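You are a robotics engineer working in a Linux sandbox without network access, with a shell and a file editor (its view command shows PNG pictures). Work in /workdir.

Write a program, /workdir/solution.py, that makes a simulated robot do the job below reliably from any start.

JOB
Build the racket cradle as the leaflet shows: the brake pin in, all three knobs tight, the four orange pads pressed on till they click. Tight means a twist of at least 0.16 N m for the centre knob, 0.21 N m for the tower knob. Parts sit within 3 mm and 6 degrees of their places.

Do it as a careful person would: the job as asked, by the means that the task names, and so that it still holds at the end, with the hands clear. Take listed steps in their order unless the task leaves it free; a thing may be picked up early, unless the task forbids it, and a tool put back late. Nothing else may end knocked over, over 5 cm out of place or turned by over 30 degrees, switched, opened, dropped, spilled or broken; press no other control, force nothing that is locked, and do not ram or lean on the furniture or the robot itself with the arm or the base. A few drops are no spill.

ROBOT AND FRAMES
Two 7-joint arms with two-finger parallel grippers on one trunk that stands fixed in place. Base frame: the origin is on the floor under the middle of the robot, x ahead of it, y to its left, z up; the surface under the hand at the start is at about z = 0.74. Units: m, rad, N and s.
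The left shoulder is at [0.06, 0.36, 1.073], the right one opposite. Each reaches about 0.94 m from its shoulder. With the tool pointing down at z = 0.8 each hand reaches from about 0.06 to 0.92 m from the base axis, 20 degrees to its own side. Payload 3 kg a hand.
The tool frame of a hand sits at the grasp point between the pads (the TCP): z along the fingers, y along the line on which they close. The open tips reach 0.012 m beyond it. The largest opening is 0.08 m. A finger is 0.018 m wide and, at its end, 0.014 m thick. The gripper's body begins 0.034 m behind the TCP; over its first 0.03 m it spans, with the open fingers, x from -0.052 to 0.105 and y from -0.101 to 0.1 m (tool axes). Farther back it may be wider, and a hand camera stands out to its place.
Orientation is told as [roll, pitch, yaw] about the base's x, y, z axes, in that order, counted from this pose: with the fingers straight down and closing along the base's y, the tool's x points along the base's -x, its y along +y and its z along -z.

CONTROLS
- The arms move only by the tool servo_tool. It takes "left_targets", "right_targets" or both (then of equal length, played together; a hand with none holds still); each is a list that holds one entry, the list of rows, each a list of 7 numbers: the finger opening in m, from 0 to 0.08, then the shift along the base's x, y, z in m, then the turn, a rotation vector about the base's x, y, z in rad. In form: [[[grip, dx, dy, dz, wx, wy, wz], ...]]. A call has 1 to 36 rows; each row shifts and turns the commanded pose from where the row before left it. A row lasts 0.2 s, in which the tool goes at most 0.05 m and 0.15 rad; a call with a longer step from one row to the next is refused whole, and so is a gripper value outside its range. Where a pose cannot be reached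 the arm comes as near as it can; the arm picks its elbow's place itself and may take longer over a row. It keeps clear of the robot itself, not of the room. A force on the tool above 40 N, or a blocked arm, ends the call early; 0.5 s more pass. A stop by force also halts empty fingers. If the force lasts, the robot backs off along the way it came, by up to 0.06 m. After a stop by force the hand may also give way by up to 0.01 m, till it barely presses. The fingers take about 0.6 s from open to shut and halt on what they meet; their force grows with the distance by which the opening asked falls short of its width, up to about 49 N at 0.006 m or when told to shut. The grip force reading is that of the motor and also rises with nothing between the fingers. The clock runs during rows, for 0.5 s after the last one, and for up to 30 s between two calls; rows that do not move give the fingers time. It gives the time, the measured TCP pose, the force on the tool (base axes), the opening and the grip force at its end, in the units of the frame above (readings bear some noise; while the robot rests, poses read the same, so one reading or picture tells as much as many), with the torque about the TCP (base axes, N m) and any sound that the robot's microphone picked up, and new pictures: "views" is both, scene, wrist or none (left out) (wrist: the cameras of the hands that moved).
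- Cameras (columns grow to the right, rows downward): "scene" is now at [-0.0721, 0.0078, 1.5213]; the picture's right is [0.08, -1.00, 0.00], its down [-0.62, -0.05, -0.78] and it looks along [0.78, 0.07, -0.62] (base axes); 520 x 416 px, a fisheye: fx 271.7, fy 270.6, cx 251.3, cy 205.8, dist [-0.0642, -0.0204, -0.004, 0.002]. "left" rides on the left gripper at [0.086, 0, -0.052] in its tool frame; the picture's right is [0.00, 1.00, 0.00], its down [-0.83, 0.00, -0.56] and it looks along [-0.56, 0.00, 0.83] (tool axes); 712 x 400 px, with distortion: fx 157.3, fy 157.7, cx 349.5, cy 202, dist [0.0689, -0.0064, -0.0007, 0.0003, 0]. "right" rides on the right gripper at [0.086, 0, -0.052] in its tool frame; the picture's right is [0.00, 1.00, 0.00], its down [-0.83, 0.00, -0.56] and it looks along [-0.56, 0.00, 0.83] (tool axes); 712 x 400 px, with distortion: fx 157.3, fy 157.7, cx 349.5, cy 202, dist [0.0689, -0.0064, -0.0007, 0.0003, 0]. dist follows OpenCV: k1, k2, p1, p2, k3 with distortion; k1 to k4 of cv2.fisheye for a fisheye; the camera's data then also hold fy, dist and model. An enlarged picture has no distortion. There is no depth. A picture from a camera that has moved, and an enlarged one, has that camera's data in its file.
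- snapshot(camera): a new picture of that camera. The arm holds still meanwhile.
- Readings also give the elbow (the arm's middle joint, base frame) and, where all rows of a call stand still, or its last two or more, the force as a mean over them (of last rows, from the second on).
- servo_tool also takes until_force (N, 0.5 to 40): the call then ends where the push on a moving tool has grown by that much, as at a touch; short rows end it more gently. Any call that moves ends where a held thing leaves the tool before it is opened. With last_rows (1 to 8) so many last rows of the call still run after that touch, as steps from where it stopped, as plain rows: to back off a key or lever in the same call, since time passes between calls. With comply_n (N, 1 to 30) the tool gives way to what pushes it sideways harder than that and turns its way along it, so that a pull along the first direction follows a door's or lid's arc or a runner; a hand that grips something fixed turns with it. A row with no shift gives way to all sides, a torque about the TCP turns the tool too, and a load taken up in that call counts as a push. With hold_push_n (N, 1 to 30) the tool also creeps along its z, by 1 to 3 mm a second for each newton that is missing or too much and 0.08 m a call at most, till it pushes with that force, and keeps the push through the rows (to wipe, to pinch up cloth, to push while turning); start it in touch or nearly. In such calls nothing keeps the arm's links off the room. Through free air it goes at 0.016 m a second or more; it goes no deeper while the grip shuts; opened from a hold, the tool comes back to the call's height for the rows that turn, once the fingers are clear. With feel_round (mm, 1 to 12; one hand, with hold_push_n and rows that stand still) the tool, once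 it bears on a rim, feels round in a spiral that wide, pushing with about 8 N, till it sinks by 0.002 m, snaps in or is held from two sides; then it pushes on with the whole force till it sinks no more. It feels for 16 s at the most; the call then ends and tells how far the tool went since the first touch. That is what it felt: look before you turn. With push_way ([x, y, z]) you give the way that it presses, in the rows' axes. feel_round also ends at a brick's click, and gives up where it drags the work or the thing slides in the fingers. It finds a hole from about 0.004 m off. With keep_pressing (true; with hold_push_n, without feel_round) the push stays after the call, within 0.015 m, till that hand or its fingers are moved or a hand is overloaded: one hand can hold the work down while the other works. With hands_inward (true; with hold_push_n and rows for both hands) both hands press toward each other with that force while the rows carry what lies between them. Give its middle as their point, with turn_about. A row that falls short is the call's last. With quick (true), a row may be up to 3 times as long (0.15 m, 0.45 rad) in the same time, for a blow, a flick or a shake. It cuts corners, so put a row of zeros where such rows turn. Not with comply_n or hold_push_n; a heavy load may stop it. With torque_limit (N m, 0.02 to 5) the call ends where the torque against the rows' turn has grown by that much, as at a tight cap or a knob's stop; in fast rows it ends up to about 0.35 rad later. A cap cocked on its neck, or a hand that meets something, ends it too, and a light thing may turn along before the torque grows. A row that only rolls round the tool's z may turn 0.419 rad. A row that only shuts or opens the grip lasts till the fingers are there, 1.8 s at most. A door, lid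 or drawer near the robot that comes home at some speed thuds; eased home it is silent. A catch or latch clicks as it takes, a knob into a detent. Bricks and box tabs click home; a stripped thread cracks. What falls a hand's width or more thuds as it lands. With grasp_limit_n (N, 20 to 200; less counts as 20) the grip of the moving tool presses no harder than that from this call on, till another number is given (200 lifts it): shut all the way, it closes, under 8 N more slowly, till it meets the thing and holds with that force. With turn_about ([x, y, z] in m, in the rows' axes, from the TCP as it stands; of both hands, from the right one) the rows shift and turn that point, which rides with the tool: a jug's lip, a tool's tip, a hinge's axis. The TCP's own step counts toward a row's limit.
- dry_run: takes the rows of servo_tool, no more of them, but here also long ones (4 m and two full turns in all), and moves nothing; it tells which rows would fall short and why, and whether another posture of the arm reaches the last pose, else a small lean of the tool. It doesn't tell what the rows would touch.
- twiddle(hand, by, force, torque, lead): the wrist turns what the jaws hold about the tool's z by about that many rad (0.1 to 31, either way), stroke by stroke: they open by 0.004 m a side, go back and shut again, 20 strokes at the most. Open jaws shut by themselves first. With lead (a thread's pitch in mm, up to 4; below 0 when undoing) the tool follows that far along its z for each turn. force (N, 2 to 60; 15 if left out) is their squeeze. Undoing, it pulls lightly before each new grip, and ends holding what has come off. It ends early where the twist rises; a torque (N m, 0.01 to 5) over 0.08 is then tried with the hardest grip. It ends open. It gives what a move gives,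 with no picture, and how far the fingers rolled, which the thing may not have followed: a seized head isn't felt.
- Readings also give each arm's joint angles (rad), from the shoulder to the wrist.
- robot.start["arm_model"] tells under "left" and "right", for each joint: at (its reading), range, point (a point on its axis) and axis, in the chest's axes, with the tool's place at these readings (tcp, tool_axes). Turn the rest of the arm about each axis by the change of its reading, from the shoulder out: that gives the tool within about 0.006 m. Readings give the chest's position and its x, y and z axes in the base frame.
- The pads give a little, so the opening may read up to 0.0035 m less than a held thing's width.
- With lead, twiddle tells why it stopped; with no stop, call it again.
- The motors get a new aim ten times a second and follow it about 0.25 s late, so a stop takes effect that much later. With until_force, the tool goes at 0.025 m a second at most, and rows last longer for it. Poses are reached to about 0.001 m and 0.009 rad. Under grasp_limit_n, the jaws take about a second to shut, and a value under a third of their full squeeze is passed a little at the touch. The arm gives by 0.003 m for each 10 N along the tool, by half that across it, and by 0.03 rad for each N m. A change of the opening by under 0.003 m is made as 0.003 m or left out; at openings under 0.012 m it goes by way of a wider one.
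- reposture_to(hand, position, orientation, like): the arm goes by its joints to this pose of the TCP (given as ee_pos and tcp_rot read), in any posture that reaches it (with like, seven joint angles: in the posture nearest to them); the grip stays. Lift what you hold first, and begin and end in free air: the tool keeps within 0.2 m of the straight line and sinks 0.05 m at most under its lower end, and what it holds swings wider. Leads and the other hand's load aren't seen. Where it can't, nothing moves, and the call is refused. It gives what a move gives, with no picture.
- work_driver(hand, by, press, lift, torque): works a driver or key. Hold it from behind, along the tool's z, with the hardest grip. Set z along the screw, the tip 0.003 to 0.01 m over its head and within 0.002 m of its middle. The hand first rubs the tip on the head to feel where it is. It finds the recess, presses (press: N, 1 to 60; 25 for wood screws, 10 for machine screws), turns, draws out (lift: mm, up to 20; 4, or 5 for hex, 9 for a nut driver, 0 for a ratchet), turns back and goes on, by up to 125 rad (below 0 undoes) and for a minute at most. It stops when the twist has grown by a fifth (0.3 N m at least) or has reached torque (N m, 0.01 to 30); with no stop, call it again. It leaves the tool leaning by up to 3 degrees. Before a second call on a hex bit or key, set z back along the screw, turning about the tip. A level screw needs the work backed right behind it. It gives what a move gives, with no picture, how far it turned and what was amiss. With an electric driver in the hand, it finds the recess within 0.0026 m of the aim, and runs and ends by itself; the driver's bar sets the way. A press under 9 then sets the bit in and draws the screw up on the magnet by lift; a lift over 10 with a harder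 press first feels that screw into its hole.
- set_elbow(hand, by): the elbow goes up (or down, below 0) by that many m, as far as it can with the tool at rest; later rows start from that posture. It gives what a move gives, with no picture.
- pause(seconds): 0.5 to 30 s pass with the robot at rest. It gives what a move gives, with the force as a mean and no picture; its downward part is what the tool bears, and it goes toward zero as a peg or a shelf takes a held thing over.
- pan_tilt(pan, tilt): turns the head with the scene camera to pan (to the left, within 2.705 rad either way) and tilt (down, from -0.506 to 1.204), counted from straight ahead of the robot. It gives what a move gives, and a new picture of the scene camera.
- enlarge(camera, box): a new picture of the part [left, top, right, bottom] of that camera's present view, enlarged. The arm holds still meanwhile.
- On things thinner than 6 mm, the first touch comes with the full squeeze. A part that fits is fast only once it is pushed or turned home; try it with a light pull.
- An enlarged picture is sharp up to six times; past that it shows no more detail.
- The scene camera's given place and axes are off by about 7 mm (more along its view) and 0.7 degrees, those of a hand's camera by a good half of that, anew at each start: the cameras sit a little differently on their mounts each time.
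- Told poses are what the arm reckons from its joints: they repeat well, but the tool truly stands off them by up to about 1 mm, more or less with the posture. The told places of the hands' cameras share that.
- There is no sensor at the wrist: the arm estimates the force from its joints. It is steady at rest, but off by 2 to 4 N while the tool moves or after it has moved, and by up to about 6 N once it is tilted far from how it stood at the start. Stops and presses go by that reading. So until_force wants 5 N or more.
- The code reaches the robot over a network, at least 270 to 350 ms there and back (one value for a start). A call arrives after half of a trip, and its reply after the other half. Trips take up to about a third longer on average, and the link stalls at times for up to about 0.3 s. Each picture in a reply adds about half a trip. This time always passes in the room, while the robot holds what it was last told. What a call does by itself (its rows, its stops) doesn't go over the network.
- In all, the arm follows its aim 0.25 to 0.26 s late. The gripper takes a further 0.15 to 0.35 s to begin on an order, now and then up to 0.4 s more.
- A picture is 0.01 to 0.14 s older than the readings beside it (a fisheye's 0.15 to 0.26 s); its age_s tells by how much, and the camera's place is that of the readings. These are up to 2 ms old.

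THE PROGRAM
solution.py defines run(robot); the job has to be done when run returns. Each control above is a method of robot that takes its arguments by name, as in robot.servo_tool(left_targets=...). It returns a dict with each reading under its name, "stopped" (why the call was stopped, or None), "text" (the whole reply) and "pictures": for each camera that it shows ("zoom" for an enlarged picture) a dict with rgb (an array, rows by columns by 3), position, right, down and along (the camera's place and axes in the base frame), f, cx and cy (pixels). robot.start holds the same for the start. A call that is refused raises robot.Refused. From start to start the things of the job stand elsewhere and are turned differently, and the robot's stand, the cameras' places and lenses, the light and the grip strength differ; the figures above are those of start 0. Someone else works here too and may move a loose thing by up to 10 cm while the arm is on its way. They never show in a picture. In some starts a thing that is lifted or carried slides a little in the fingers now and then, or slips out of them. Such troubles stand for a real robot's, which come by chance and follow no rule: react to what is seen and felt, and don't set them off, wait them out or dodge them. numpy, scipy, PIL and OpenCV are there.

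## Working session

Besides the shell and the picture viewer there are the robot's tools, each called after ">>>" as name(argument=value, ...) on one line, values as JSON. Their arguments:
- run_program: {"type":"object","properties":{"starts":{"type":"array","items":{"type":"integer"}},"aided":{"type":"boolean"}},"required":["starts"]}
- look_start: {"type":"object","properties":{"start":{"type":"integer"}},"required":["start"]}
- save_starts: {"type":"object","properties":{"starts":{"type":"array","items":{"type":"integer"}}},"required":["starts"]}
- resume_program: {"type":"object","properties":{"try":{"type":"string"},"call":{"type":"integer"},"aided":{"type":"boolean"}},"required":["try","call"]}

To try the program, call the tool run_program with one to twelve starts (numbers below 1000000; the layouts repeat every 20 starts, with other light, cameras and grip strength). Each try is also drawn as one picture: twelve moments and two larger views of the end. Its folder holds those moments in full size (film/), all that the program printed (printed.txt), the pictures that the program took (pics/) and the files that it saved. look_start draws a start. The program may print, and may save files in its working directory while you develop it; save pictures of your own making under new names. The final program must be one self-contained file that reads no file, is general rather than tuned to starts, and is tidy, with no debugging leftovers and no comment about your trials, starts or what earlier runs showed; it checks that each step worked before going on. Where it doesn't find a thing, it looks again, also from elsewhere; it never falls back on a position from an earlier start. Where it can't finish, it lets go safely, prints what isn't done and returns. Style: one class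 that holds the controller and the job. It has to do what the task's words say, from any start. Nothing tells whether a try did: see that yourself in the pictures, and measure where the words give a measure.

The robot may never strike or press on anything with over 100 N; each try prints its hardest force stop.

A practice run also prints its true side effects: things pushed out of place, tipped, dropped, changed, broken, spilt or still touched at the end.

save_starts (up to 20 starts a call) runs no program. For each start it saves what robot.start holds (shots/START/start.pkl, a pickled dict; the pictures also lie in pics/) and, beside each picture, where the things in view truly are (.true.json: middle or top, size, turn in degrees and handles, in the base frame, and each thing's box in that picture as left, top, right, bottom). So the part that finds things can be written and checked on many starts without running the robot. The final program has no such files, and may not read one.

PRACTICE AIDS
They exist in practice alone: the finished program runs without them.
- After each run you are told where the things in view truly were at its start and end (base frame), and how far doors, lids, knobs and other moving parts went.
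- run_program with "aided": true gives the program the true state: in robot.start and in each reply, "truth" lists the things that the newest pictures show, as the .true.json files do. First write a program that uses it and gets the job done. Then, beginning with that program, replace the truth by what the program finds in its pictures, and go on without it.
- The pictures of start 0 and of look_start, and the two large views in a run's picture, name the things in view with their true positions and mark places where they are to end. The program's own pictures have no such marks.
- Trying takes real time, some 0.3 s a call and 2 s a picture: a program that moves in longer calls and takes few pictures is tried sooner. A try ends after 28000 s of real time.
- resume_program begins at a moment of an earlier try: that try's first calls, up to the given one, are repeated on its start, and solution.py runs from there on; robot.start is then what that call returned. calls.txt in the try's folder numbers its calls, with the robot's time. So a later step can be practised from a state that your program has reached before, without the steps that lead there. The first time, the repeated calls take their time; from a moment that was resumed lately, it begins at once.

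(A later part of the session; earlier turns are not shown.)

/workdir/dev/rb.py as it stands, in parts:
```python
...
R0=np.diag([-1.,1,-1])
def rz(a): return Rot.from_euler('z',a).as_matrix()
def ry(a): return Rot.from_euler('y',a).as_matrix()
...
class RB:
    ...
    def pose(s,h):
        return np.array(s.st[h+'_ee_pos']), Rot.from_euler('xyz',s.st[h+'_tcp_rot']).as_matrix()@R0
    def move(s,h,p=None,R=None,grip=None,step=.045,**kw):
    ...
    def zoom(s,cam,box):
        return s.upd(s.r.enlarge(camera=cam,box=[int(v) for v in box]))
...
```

>>> run_program(starts=[0], aided=true)

```text
start 0: the program ran to its end; ended at 82 s after 58 calls; force stops 0; side effects: none; picture: runs/003_start0/film.png
truly, at the start (base frame, m): cradle base middle [0.436, 0.152, 0.78], turned 160.0 degrees; thrust ring middle [0.53, -0.251, 0.752], turned -79.0 degrees; turntable bar middle [0.664, 0.099, 0.79], turned -96.0 degrees; brake pin middle [0.364, -0.248, 0.757], turned -17.0 degrees; tower block middle [0.382, -0.336, 0.773], turned 118.0 degrees; shoulder arm middle [0.57, 0.423, 0.776], turned 2.0 degrees; head support middle [0.353, 0.478, 0.775], turned 69.0 degrees; tower block middle [0.468, -0.322, 0.773], turned 57.0 degrees; shoulder arm middle [0.455, 0.419, 0.776], turned 2.0 degrees; head support middle [0.36, 0.365, 0.775], turned -88.0 degrees; centre knob middle [0.602, -0.19, 0.757], turned 90.0 degrees; tower knob middle [0.455, -0.205, 0.757], turned 90.0 degrees; shoulder pad middle [0.482, -0.12, 0.752], turned -9.0 degrees; shoulder pad middle [0.531, -0.182, 0.761], turned -109.0 degrees; tower knob middle [0.357, -0.187, 0.757], turned 65.0 degrees; shoulder pad middle [0.538, -0.33, 0.761], turned 127.0 degrees
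truly, at the end (base frame, m): cradle base middle [0.436, 0.152, 0.78], turned 160.0 degrees; thrust ring middle [0.53, -0.251, 0.752], turned -79.0 degrees; turntable bar middle [0.664, 0.099, 0.79], turned -96.0 degrees; brake pin middle [0.364, -0.248, 0.757], turned -17.0 degrees; tower block middle [0.382, -0.336, 0.773], turned 118.0 degrees; shoulder arm middle [0.57, 0.423, 0.776], turned 2.0 degrees; head support middle [0.353, 0.478, 0.775], turned 69.0 degrees; tower block middle [0.468, -0.322, 0.773], turned 57.0 degrees; shoulder arm middle [0.455, 0.419, 0.776], turned 2.0 degrees; head support middle [0.36, 0.365, 0.775], turned -88.0 degrees; centre knob middle [0.602, -0.19, 0.757], turned 90.0 degrees; tower knob middle [0.455, -0.205, 0.757], turned 90.0 degrees; shoulder pad middle [0.482, -0.12, 0.752], turned -9.0 degrees; shoulder pad middle [0.531, -0.182, 0.761], turned -109.0 degrees; tower knob middle [0.357, -0.187, 0.757], turned 65.0 degrees; shoulder pad middle [0.538, -0.33, 0.761], turned 127.0 degrees
n f, cx and cy of its own {'f': 466.7, 'cx': 358.9, 'cy': 423.8, 'rgb': (398, 712, 3)} 26.9
call 27 err [-0.0003 -0.0006 -0.0005] [ 0.002 -0.002  0.002] 30.4
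pic 28 2.84 times; it has an f, cx and cy of its own {'f': 447.5, 'cx': 356.0, 'cy': 174.1, 'rgb': (398, 712, 3)} 31.1
call 29 err [-0.0004 -0.0002 -0.0005] [ 0.     -0.005   0.0002] 33.2
pic 30 2.84 times; it has an f, cx and cy of its own {'f': 447.5, 'cx': 357.4, 'cy': 174.1, 'rgb': (398, 712, 3)} 34.3
call 31 err [ 0.0006 -0.0002  0.0003] [ 0.005  0.009 -0.007] 36.3
pic 32 3.02 times; it has an f, cx and cy of its own {'f': 475.8, 'cx': 360.3, 'cy': 483.7, 'rgb': (398, 712, 3)} 37.1
call 33 err [ 0.0005 -0.0019 -0.0002] [0.    0.    0.005] 38.6
pic 34 3.38 times; it has an f, cx and cy of its own {'f': 531.8, 'cx': 350.9, 'cy': 193.7, 'rgb': (398, 712, 3)} 39.8
call 35 err [-0.0006  0.0013  0.0008] [0.    0.    0.005] 41.1
pic 36 3.60 times; it has an f, cx and cy of its own {'f': 565.8, 'cx': 363.0, 'cy': 535.6, 'rgb': (398, 712, 3)} 41.9
call 37 err [ 0.0013  0.0012 -0.0004] [-0.    -0.003 -0.004] 43.5
pic 38 3.41 times; it has an f, cx and cy of its own {'f': 536.6, 'cx': 362.6, 'cy': 215.1, 'rgb': (398, 712, 3)} 44.7
call 39 err [ 0.     -0.0017 -0.0004] [0.    0.    0.002] 45.9
pic 40 3.38 times; it has an f, cx and cy of its own {'f': 532.2, 'cx': 352.7, 'cy': 210.1, 'rgb': (398, 712, 3)} 46.8
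call 41 err [0.0001 0.0001 0.0002] [ 0.002 -0.004  0.002] 47.8
pic 42 3.38 times; it has an f, cx and cy of its own {'f': 532.2, 'cx': 359.2, 'cy': 213.3, 'rgb': (398, 712, 3)} 48.6
call 43 err [-0.0003 -0.0002 -0.0004] [-0.007  0.005 -0.007] 50.2
pic 44 3.38 times; it has an f, cx and cy of its own {'f': 531.8, 'cx': 355.9, 'cy': 190.4, 'rgb': (398, 712, 3)} 51.3
call 45 err [-0.0009 -0.0001  0.0001] [-0.      0.004   0.0012] 53.5
pic 46 3.41 times; it has an f, cx and cy of its own {'f': 536.2, 'cx': 362.6, 'cy': 192.0, 'rgb': (398, 712, 3)} 54.4
call 47 err [-0.0004  0.0001  0.0003] [-0.002  -0.002  -0.0002] 58.1
pic 48 3.38 times; it has an f, cx and cy of its own {'f': 531.8, 'cx': 355.9, 'cy': 193.7, 'rgb': (398, 712, 3)} 59.5
call 50 err [-0.1554 -0.0652 -0.0309] [ 0.0022 -0.0043 -1.276 ] 61.8
pic 51 2.39 times; it has an f, cx and cy of its own {'f': 375.8, 'cx': -82.8, 'cy': 200.5, 'rgb': (398, 712, 3)} 62.6
call 52 err [-0.1828 -0.0653 -0.0262] [-0.2211 -0.3053 -1.2627] 63.4
pic 53 2.39 times; it has an f, cx and cy of its own {'f': 375.8, 'cx': -82.8, 'cy': 200.5, 'rgb': (398, 712, 3)} 64.4
```

```bash
cd /workdir/runs/003_start0; cut -c1-330 printed.txt | head -50; tail -8 calls.txt | cut -c1-300; ls pics | tr '\n' ' '
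```

```text
/workdir/runs/003_start0
clock: 1.3
left_ee_pos: [0.4496, 0.2999, 0.9501]
left_tcp_rot: [0.002, -0.002, 0.0]
left_force: [1.2, 2.2, 2.7]
left_torque: [-0.31, 0.0, 0.06]
left_gripper_width: 0.0801
left_grip_force: 0.0
left_joint angles: [0.077, -0.265, 0.08, 2.712, 0.03, 0.693, 0.131]
left_elbow: [0.0559, 0.3538, 1.4001]
right_ee_pos: [0.6544, -0.1625, 1.0024]
right_tcp_rot: [0.0, 0.002, 0.002]
right_force: [0.0, 0.0, 0.0]
right_torque: [0.0, 0.0, 0.0]
right_gripper_width: 0.0801
right_grip_force: 0.1
right_joint angles: [0.237, 0.302, 0.091, 1.85, -0.031, 0.993, 0.34]
right_elbow: [0.2259, -0.312, 1.3501]
left joints allow a turn about the tool's z of: [4.538, -2.094]
chest position: [0.0, 0.0, 1.0729]
chest axes: [[1.0, 0.0, 0.0], [0.0, 1.0, 0.0], [0.0, 0.0, 1.0]]
head pan, tilt: [0.086, 0.674]
dict_keys(['stopped', 'text', 'clock', 'left_ee_pos', 'left_tcp_rot', 'left_force', 'left_torque', 'left_gripper_width', 'left_grip_force', 'left_joint angles', 'left_elbow', 'right_ee_pos', 'right_tcp_rot', 'right_force', 'right_torque', 'right_gripper_width', 'right_grip_force', 'right_joint angles', 'right_elbow', "left joint
call 2 err [-0.0002 -0.0007 -0.0003] [ 0.002 -0.    -0.001] 1.8
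pic 3 2.29 times; it has an f, cx and cy of its own {'f': 359.6, 'cx': 354.9, 'cy': 207.2, 'rgb': (398, 712, 3)} 2.5
call 4 err [0.     0.0009 0.0003] [-0.002  -0.005   0.0022] 4.5
pic 5 2.28 times; it has an f, cx and cy of its own {'f': 359.4, 'cx': 357.1, 'cy': 209.3, 'rgb': (398, 712, 3)} 5.4
call 6 err [0.     0.001  0.0003] [-7.8000e-03  3.1000e-03  3.1398e+00] 6.1
pic 7 2.28 times; it has an f, cx and cy of its own {'f': 359.4, 'cx': 357.1, 'cy': 209.3, 'rgb': (398, 712, 3)} 6.7
dict_keys(['stopped', 'text', '2.28 times; it has an f, cx and cy of its own', 'truth', 'pictures']) [{'name': 'cradle base', 'centre': [0.436, 0.152, 0.78], 'size': [0.2, 0.12, 0.079], 'yaw': 160.0, 'tilt': 0, 'foot_top_z': [0.74, 0.819]}, {'name': 'thrust ring', 'centre': [0.53, -0.251, 0.752], 'size': [0.046, 0.044, 0.009], '
call 8 err [-0.0009 -0.0005  0.0002] [-0.    -0.002 -0.001] 8.7
pic 9 1.47 times; it has an f, cx and cy of its own {'f': 231.4, 'cx': 356.1, 'cy': 235.2, 'rgb': (398, 712, 3)} 9.5
call 11 err [-0.0003 -0.0001 -0.0011] [-0.002  0.     0.   ] 11.5
pic 12 1.47 times; it has an f, cx and cy of its own {'f': 231.5, 'cx': 356.1, 'cy': 215.3, 'rgb': (398, 712, 3)} 12.2
call 13 err [ 0.0001 -0.0003  0.0003] [-0.002   0.002  -0.0022] 14.2
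pic 14 1.47 times; it has an f, cx and cy of its own {'f': 230.8, 'cx': 356.7, 'cy': 217.1, 'rgb': (398, 712, 3)} 15.1
call 15 err [ 0.     -0.0005  0.0002] [0.002 0.005 0.001] 17.1
pic 16 2.88 times; it has an f, cx and cy of its own {'f': 453.1, 'cx': 355.9, 'cy': 340.2, 'rgb': (398, 712, 3)} 17.8
call 17 err [-0.0005  0.0006 -0.0009] [0.004 0.001 0.002] 18.8
pic 18 3.41 times; it has an f, cx and cy of its own {'f': 536.2, 'cx': 360.9, 'cy': 188.6, 'rgb': (398, 712, 3)} 19.7
call 19 err [-0.0002  0.0005  0.0005] [-0.005 -0.005 -0.002] 20.5
pic 20 2.83 times; it has an f, cx and cy of its own {'f': 444.6, 'cx': 357.3, 'cy': 194.5, 'rgb': (398, 712, 3)} 21.1
call 21 err [0.0001 0.0001 0.0005] [-0.003   0.007   0.0072] 23.2
pic 22 2.84 times; it has an f, cx and cy of its own {'f': 447.5, 'cx': 358.7, 'cy': 193.2, 'rgb': (398, 712, 3)} 24.1
call 23 err [-0.0009  0.      0.0004] [-0.004  0.004 -0.009] 26.2
pic 24 2.97 times; it has an f, cx and cy of its own {'f': 466.7, 'cx': 358.9, 'cy': 423.8, 'rgb': (398, 712, 3)} 26.9
call 27 err [-0.0003 -0.0006 -0.0005] [ 0.002 -0.002  0.002] 30.4
pic 28 2.84 times; it has an f, cx and cy of its own {'f': 447.5, 'cx': 356.0, 'cy': 174.1, 'rgb': (398, 712, 3)} 31.1
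call 29 err [-0.0004 -0.0002 -0.0005] [ 0.     -0.005   0.0002] 33.2
pic 30 2.84 times; it has an f, cx and cy of its own {'f': 447.5, 'cx': 357.4, 'cy': 174.1, 'rgb': (398, 712, 3)} 34.3
51 75.2 s enlarge
52 76.4 s servo_tool
53 76.7 s enlarge
54 77.8 s servo_tool
55 78.1 s enlarge
56 80.1 s servo_tool
57 81.1 s servo_tool
58 81.4 s enlarge
000_left.json 000_left.png 000_right.json 000_right.png 000_scene.json 000_scene.png 003_zoom.json 003_zoom.png 006_zoom.json 006_zoom.png 008_zoom.json 008_zoom.png 011_zoom.json 011_zoom.png 014_zoom.json 014_zoom.png 017_zoom.json 017_zoom.png 019_zoom.json 019_zoom.png 022_zoom.json 022_zoom.png 024_zoom.json 024_zoom.png 027_zoom.json 027_zoom.png 029_zoom.json 029_zoom.png 034_zoom.json 034_zoom.png 037_zoom.json 037_zoom.png 039_zoom.json 039_zoom.png 042_zoom.json 042_zoom.png 044_zoom.json 044_zoom.png 047_zoom.json 047_zoom.png 049_zoom.json 049_zoom.png 051_zoom.json 051_zoom.png 054_zoom.json 054_zoom.png 056_zoom.json 056_zoom.png 059_zoom.json 059_zoom.png 062_zoom.json 062_zoom.png 065_zoom.json 065_zoom.png 067_zoom.json 067_zoom.png 070_zoom.json 070_zoom.png 
```

```bash
cd /workdir; cat > dev/sheet.py <<'EOF'
import sys
from PIL import Image, ImageDraw
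def sheet(files,out,cols=2,scale=1.0):
    ims=[Image.open(f).convert('RGB') for f in files]
    w=int(max(i.width for i in ims)*scale);h=int(max(i.height for i in ims)*scale)
    rows=(len(ims)+cols-1)//cols
    W=Image.new('RGB',(w*cols,h*rows))
    for k,(im,f) in enumerate(zip(ims,files)):
        im=im.resize((int(im.width*scale),int(im.height*scale)),Image.LANCZOS)
        ImageDraw.Draw(im).text((2,2),f.split('/')[-1],fill=(255,0,255))
        W.paste(im,((k%cols)*w,(k//cols)*h))
    W.save(out)
if __name__=='__main__':
    sheet(sys.argv[4:],sys.argv[1],int(sys.argv[2]),float(sys.argv[3]))
EOF
cd runs/003_start0; grep -n "STOP" printed.txt; cd pics; python3 /workdir/dev/sheet.py /tmp/a.png 2 1 0{03,06,14,19,22,24,27,29}_zoom.png;  python3 /workdir/dev/sheet.py /tmp/b.png 2 1 0{34,39,42,44,47,49,51,54,56,59,67,70}_zoom.png
```

```text
(no output)
```

View /tmp/a.png

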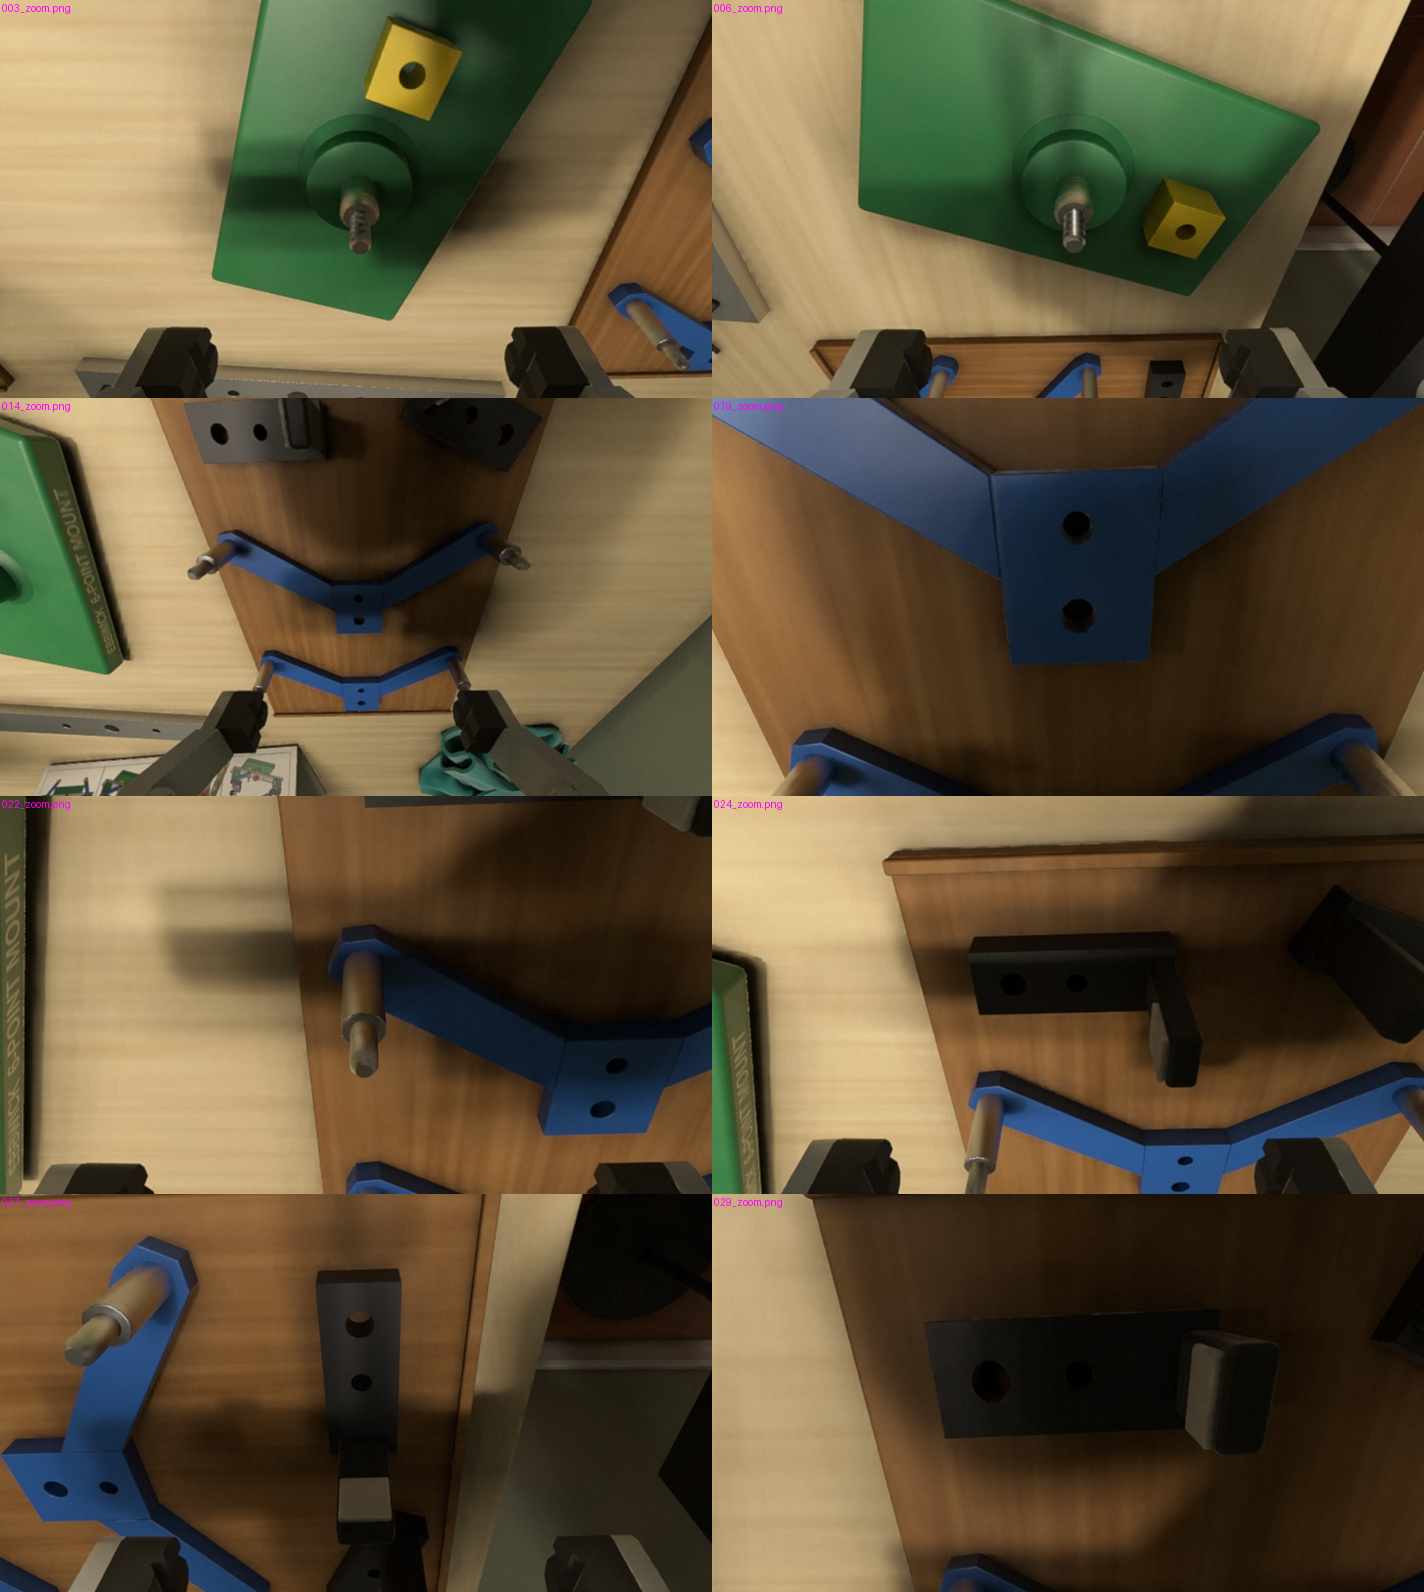

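View /tmp/b.png

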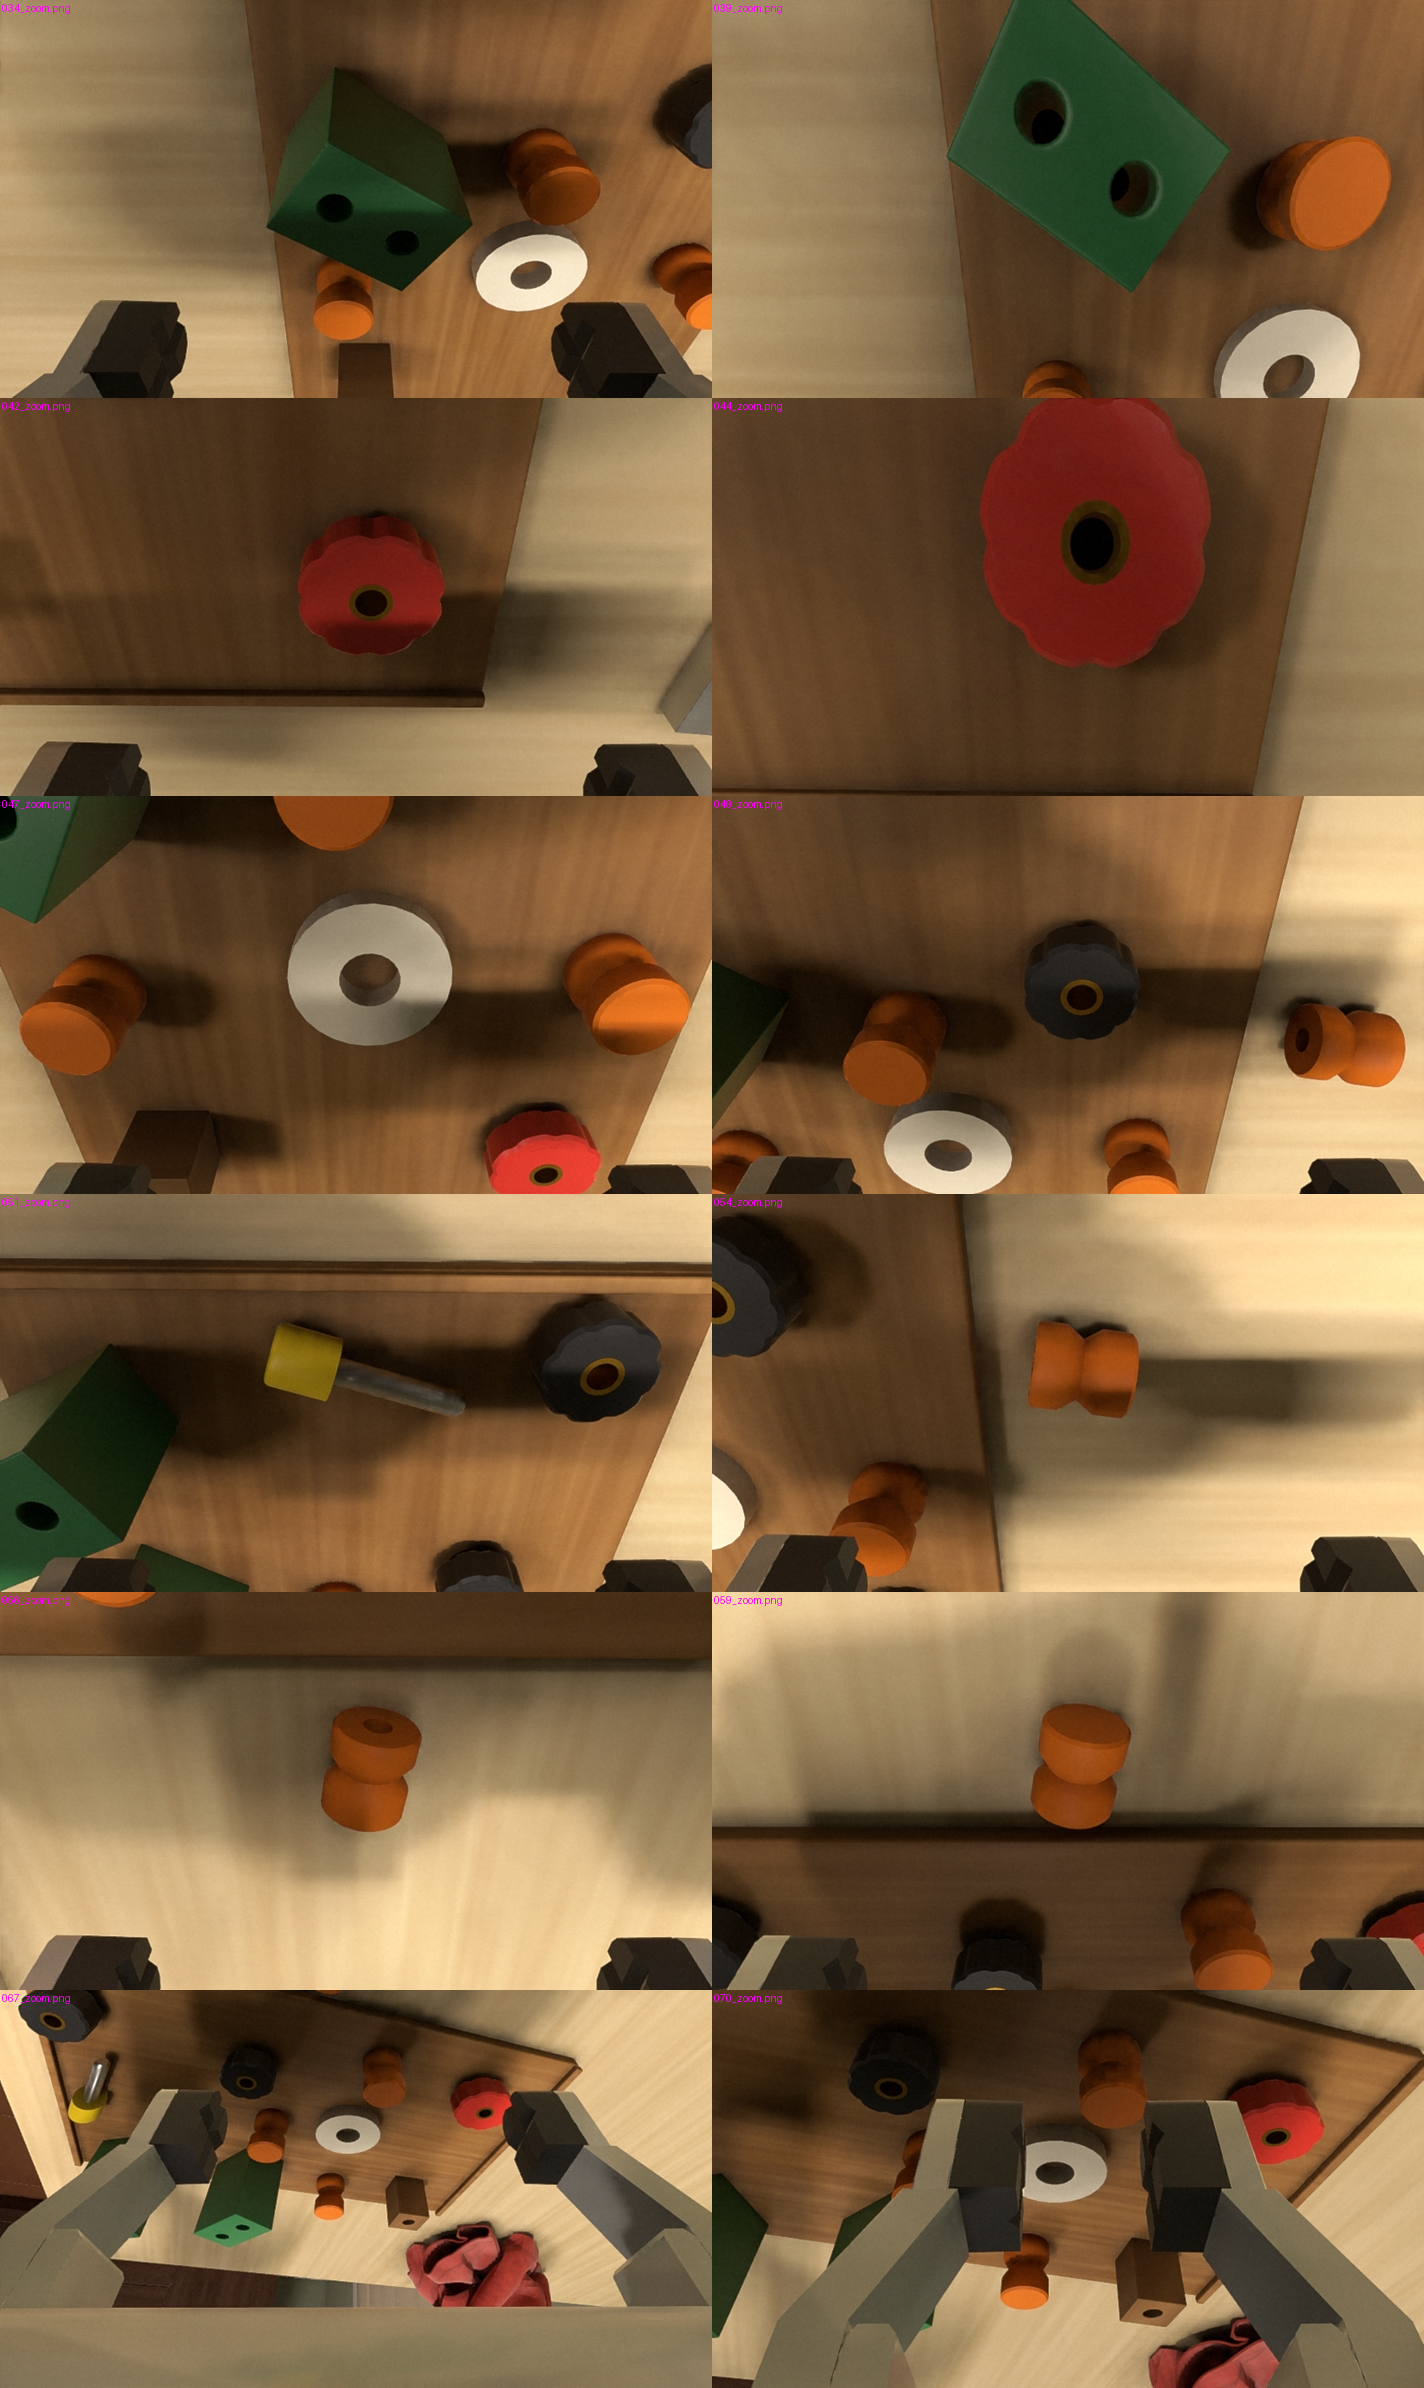

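```bash
cd /workdir
cat > dev/kin.py <<'EOF'
import numpy as np
from scipy.spatial.transform import Rotation as Rot
def skew(a): return np.array([[0,-a[2],a[1]],[a[2],0,-a[0]],[-a[1],a[0],0]])
class Arm:
    def __init__(s,start,h):
        m=start['arm_model'][h]; C=np.array(start['chest axes']).T; c=np.array(start['chest position'])
        s.at=np.array(m['at']); s.lim=np.array(m['range']); s.pt=np.array(m['point'])@C.T+c
        s.ax=np.array(m['axis'])@C.T; s.ax/=np.linalg.norm(s.ax,axis=1)[:,None]
        s.tcp=C@np.array(m['tcp'])+c; s.R=Rot.from_matrix(C@np.array(m['tool_axes']).T).as_matrix()
        s.K=np.array([skew(a) for a in s.ax]); s.K2=s.K@s.K
    def fk(s,q):
        d=q-s.at; E=np.eye(3)+np.sin(d)[:,None,None]*s.K+(1-np.cos(d))[:,None,None]*s.K2
        R=np.eye(3); t=np.zeros(3); P=np.zeros((7,3)); A=np.zeros((7,3))
        for i in range(7):
            P[i]=R@s.pt[i]+t; A[i]=R@s.ax[i]; R=R@E[i]; t=P[i]-R@s.pt[i]
        p=R@s.tcp+t
        return p,R@s.R,np.vstack([np.cross(A,p-P).T,A.T]),P
    def ik(s,p,R,q,it=40):
        q=np.array(q,float)
        for _ in range(it):
            a,B,J,_=s.fk(q); e=np.r_[p-a,Rot.from_matrix(R@B.T).as_rotvec()]
            if np.abs(e).max()<1e-4: break
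            dq=J.T@np.linalg.solve(J@J.T+1e-4*np.eye(6),e)
            q=np.clip(q+dq/max(1,np.abs(dq).max()/.3),s.lim[:,0],s.lim[:,1])
        return q,np.abs(e).max()
EOF
cat > solution.py <<'EOF'
import sys,os,time
sys.path.insert(0,'/workdir/dev')
from rb import *
from kin import Arm
def run(robot):
    b=RB(robot); A={h:Arm(robot.start,h) for h in ('left','right')}
    def go(h,p,R,via=None):
        p0,Ra=b.pose(h); q=np.array(b.st[h+'_joint angles'])
        w=Rot.from_matrix(R@Ra.T).as_rotvec()
        for t in np.linspace(0,1,12)[1:]:
            q,e=A[h].ik(p0+t*(np.array(p)-p0),Rot.from_rotvec(w*t).as_matrix()@Ra,q)
        r=b.move(h,p,R)
        qa=np.array(b.st[h+'_joint angles'])
        print(b.n,h,'err',np.round(b.pose(h)[0]-p,4),np.round(Rot.from_matrix(b.pose(h)[1]@R.T).as_rotvec(),3),'pred',q.round(2),round(e,4),'act',qa.round(2),'fk',(A[h].fk(qa)[0]-b.pose(h)[0]).round(4))
        ex=[l for l in r['text'].split('\n') if not l.startswith(('left_','right_','clock','chest','head'))]
        print('   ',ex)
    def zoomat(h,P,z):
        p,R=b.pose(h)
        c=p+R@np.array([.086,0,-.052]); M=np.array([[0,1,0],[-.826,0,-.5635],[-.5635,0,.826]])@R.T
        v=M@(np.array(P)-c); x=v[:2]/v[2]; r2=x@x; x=x*(1+.0689*r2-.0064*r2*r2)
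        u=x*157.5+[349.5,202]; hw=np.array([356,200])/z
        u=np.clip(u,hw,[712,400]-hw)
        return b.zoom(h,[*(u-hw),*(u+hw)])
    def look(h,P,yaw,dz,z=4,back=0.0,tilt=0,more=()):
        R=rz(np.radians(yaw))@R0@ry(np.radians(tilt))
        go(h,np.array(P)-R@np.array([back,0,dz]),R)
        zoomat(h,P,z)
        for Q,zz in more: zoomat(h,Q,zz)
    go('right',[.5,-.35,1.0],R0)
    go('left',[.45,.25,.95],R0)
    B=[.436,.152,.78]
    for yaw in (-150,-60,0,90):
        if yaw==-150: go('left',[.45,.25,.95],rz(-1.5)@R0)
        look('left',B,yaw,.09,2.2,more=[([.436,.152,.80],6)])
    look('left',B,0,.17,2.5)
    look('left',[.436,.152,.79],-60,.09,5,tilt=35)
    go('left',[.5,.2,.95],R0)
    look('left',[.664,.099,.752],0,.15,1.5,more=[([.664,.099,.752],4)])
    look('left',[.680,.248,.80],0,.09,3.5,more=[([.680,.248,.83],6)])
    look('left',[.680,.248,.80],0,.11,3.5,tilt=25,more=[([.680,.248,.83],6)])
    look('left',[.66,.248,.80],-70,.11,3.5,more=[([.680,.248,.83],6)])
    look('left',[.648,-.05,.80],0,.11,3.5,more=[([.648,-.05,.83],6)])
    go('left',[.45,.3,1.0],R0)
    for g in (.08,.04,.0):
        b.move('left',grip=g); b.move('left'); print(b.st['left_gripper_width'])
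        zoomat('left',b.pose('left')[0],2.5 if g>.05 else 4)
    b.move('left',grip=.08)
    # the right hand seen by the scene camera
    def scene(P,hw):
        c=robot.start['pictures']['scene']; v=np.array([c['right'],c['down'],c['along']])@(np.array(P)-c['position'])
        r=np.hypot(*v[:2]); th=np.arctan2(r,v[2]); u=v[:2]/r*th*(1-.0642*th*th)*271+[c['cx'],c['cy']]
        b.zoom('scene',[*(u-hw),*(u+hw)])
    go('left',[.4,.5,1.0],R0)
    for yaw,tilt in ((0,35),(180,-35),(90,0),(90,90)):
        R=rz(np.radians(yaw))@R0@ry(np.radians(tilt))
        if yaw==180: go('right',[.42,-.05,1.1],rz(1.57)@R0)
        if tilt==90: R=ry(np.radians(35))@R
        if (yaw,tilt)==(90,0): R=ry(np.radians(-35))@R
        go('right',[.42,-.05,1.1],R)
        scene(np.array([.42,-.05,1.1])-R[:,2]*.07,70)
EOF
```

```text
(no output)
```

>>> run_program(starts=[0])

```text
start 0: the program ran to its end; ended at 81 s after 56 calls; force stops 0; side effects: none; picture: runs/004_start0/film.png
truly, at the start (base frame, m): cradle base middle [0.436, 0.152, 0.78], turned 160.0 degrees; thrust ring middle [0.53, -0.251, 0.752], turned -79.0 degrees; turntable bar middle [0.664, 0.099, 0.79], turned -96.0 degrees; brake pin middle [0.364, -0.248, 0.757], turned -17.0 degrees; tower block middle [0.382, -0.336, 0.773], turned 118.0 degrees; shoulder arm middle [0.57, 0.423, 0.776], turned 2.0 degrees; head support middle [0.353, 0.478, 0.775], turned 69.0 degrees; tower block middle [0.468, -0.322, 0.773], turned 57.0 degrees; shoulder arm middle [0.455, 0.419, 0.776], turned 2.0 degrees; head support middle [0.36, 0.365, 0.775], turned -88.0 degrees; centre knob middle [0.602, -0.19, 0.757], turned 90.0 degrees; tower knob middle [0.455, -0.205, 0.757], turned 90.0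 degrees; shoulder pad middle [0.482, -0.12, 0.752], turned -9.0 degrees; shoulder pad middle [0.531, -0.182, 0.761], turned -109.0 degrees; tower knob middle [0.357, -0.187, 0.757], turned 65.0 degrees; shoulder pad middle [0.538, -0.33, 0.761], turned 127.0 degrees
truly, at the end (base frame, m): cradle base middle [0.436, 0.152, 0.78], turned 160.0 degrees; thrust ring middle [0.53, -0.251, 0.752], turned -79.0 degrees; turntable bar middle [0.664, 0.099, 0.79], turned -96.0 degrees; brake pin middle [0.364, -0.248, 0.757], turned -17.0 degrees; tower block middle [0.382, -0.336, 0.773], turned 118.0 degrees; shoulder arm middle [0.57, 0.423, 0.776], turned 2.0 degrees; head support middle [0.353, 0.478, 0.775], turned 69.0 degrees; tower block middle [0.468, -0.322, 0.773], turned 57.0 degrees; shoulder arm middle [0.455, 0.419, 0.776], turned 2.0 degrees; head support middle [0.36, 0.365, 0.775], turned -88.0 degrees; centre knob middle [0.602, -0.19, 0.757], turned 90.0 degrees; tower knob middle [0.455, -0.205, 0.757], turned 90.0 degrees; shoulder pad middle [0.482, -0.12, 0.752], turned -9.0 degrees; shoulder pad middle [0.531, -0.182, 0.761], turned -109.0 degrees; tower knob middle [0.357, -0.187, 0.757], turned 65.0 degrees; shoulder pad middle [0.538, -0.33, 0.761], turned 127.0 degrees
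9  1.1   0.19  1.59  0.07] fk [ 0.     -0.0001  0.0002]
    ["left joints allow a turn about the tool's z of: [4.014, -2.094]"]
30 left err [0.     0.     0.0003] [ 0.003 -0.001 -0.   ] pred [ 0.22  0.39 -0.04  1.98  0.02  0.77 -1.05] 0.0 act [ 0.23  0.39 -0.05  1.98  0.03  0.77 -1.05] fk [ 0.0001 -0.0003 -0.0001]
    ["left joints allow a turn about the tool's z of: [3.142, -3.665]"]
33 left err [ 0.0001  0.0013 -0.0004] [0.002 0.005 0.003] pred [ 0.73  0.7  -0.15  1.48  0.12  0.98  0.55] 0.0 act [ 0.73  0.7  -0.16  1.48  0.13  0.98  0.54] fk [-0.0001  0.0001 -0.0008]
    ["left joints allow a turn about the tool's z of: [4.538, -1.745]"]
36 left err [ 0.0007 -0.0017  0.0002] [-0.005 -0.002 -0.002] pred [ 0.53 -0.39 -0.38  2.65 -0.19  0.87  0.3 ] 0.0 act [ 0.52 -0.39 -0.37  2.65 -0.18  0.86  0.29] fk [ 0.0006 -0.0001  0.0005]
    ["left joints allow a turn about the tool's z of: [4.538, -1.92]"]
0.0801
0.04
0.0
47 left err [ 0.0008 -0.0006  0.0007] [-0.005  0.    -0.002] pred [ 0.23 -0.56 -0.64  2.72 -0.41  0.93 -0.08] 0.0 act [ 0.23 -0.56 -0.64  2.72 -0.4   0.93 -0.08] fk [-0.     -0.0006 -0.0003]
    ["left joints allow a turn about the tool's z of: [4.014, -3.316]"]
48 right err [-0.0003 -0.0004  0.0005] [-0.002  0.002 -0.005] pred [0.34 0.08 0.24 1.88 0.3  1.71 0.54] 0.0 act [0.33 0.08 0.24 1.88 0.3  1.71 0.55] fk [ 0.0003 -0.0006  0.0003]
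    ["right joints allow a turn about the tool's z of: [1.396, -4.189]"]
50 right err [ 0.001  -0.0007  0.0012] [ 0.005 -0.002  0.004] pred [ 0.43 -0.25  0.27  2.26  0.07  1.12 -0.92] 0.0 act [ 0.43 -0.25  0.26  2.26  0.08  1.12 -0.92] fk [-0.0002 -0.0003 -0.    ]
    ["right joints allow a turn about the tool's z of: [3.665, -2.793]"]
51 right err [-0.001   0.0003 -0.0001] [ 0.002 -0.007  0.002] pred [ 0.5   0.08  0.07  1.88  0.31  1.71 -2.61] 0.0 act [ 0.49  0.07  0.08  1.88  0.31  1.7  -2.61] fk [ 0.0008 -0.0004  0.0003]
    ["right joints allow a turn about the tool's z of: [4.538, -1.047]"]
53 right err [ 0.0012  0.     -0.0004] [0.005 0.004 0.   ] pred [ 0.04 -0.56  0.73  2.6  -0.1   0.52 -0.71] 0.0 act [ 0.04 -0.56  0.74  2.6  -0.09  0.52 -0.72] fk [ 0.0001 -0.0001 -0.0004]
    ["right joints allow a turn about the tool's z of: [3.491, -3.316]"]
55 right err [-0.0004  0.0009 -0.0005] [ 0.     0.003 -0.005] pred [ 0.36  0.76  0.92  1.53 -1.05  2.71 -1.  ] 0.0001 act [ 0.39  0.74  0.88  1.53 -1.04  2.7  -1.01] fk [ 0.0004 -0.0006  0.0008]
    ["right joints allow a turn about the tool's z of: [3.316, -2.967]"]
```

```bash
cd /workdir/runs/004_start0/pics; ls *zoom.png | tr '\n' ' '; F=($(ls *zoom.png)); python3 /workdir/dev/sheet.py /tmp/a.png 2 1 ${F[1]} ${F[9]} ${F[11]} ${F[12]} ${F[15]} ${F[17]} ${F[20]} ${F[22]};  python3 /workdir/dev/sheet.py /tmp/b.png 2 1.2 ${F[@]: -4}
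```

```text
006_zoom.png 007_zoom.png 010_zoom.png 011_zoom.png 013_zoom.png 014_zoom.png 017_zoom.png 018_zoom.png 020_zoom.png 023_zoom.png 026_zoom.png 028_zoom.png 030_zoom.png 031_zoom.png 033_zoom.png 034_zoom.png 037_zoom.png 038_zoom.png 041_zoom.png 042_zoom.png 047_zoom.png 050_zoom.png 054_zoom.png 059_zoom.png 063_zoom.png 066_zoom.png 068_zoom.png 
```

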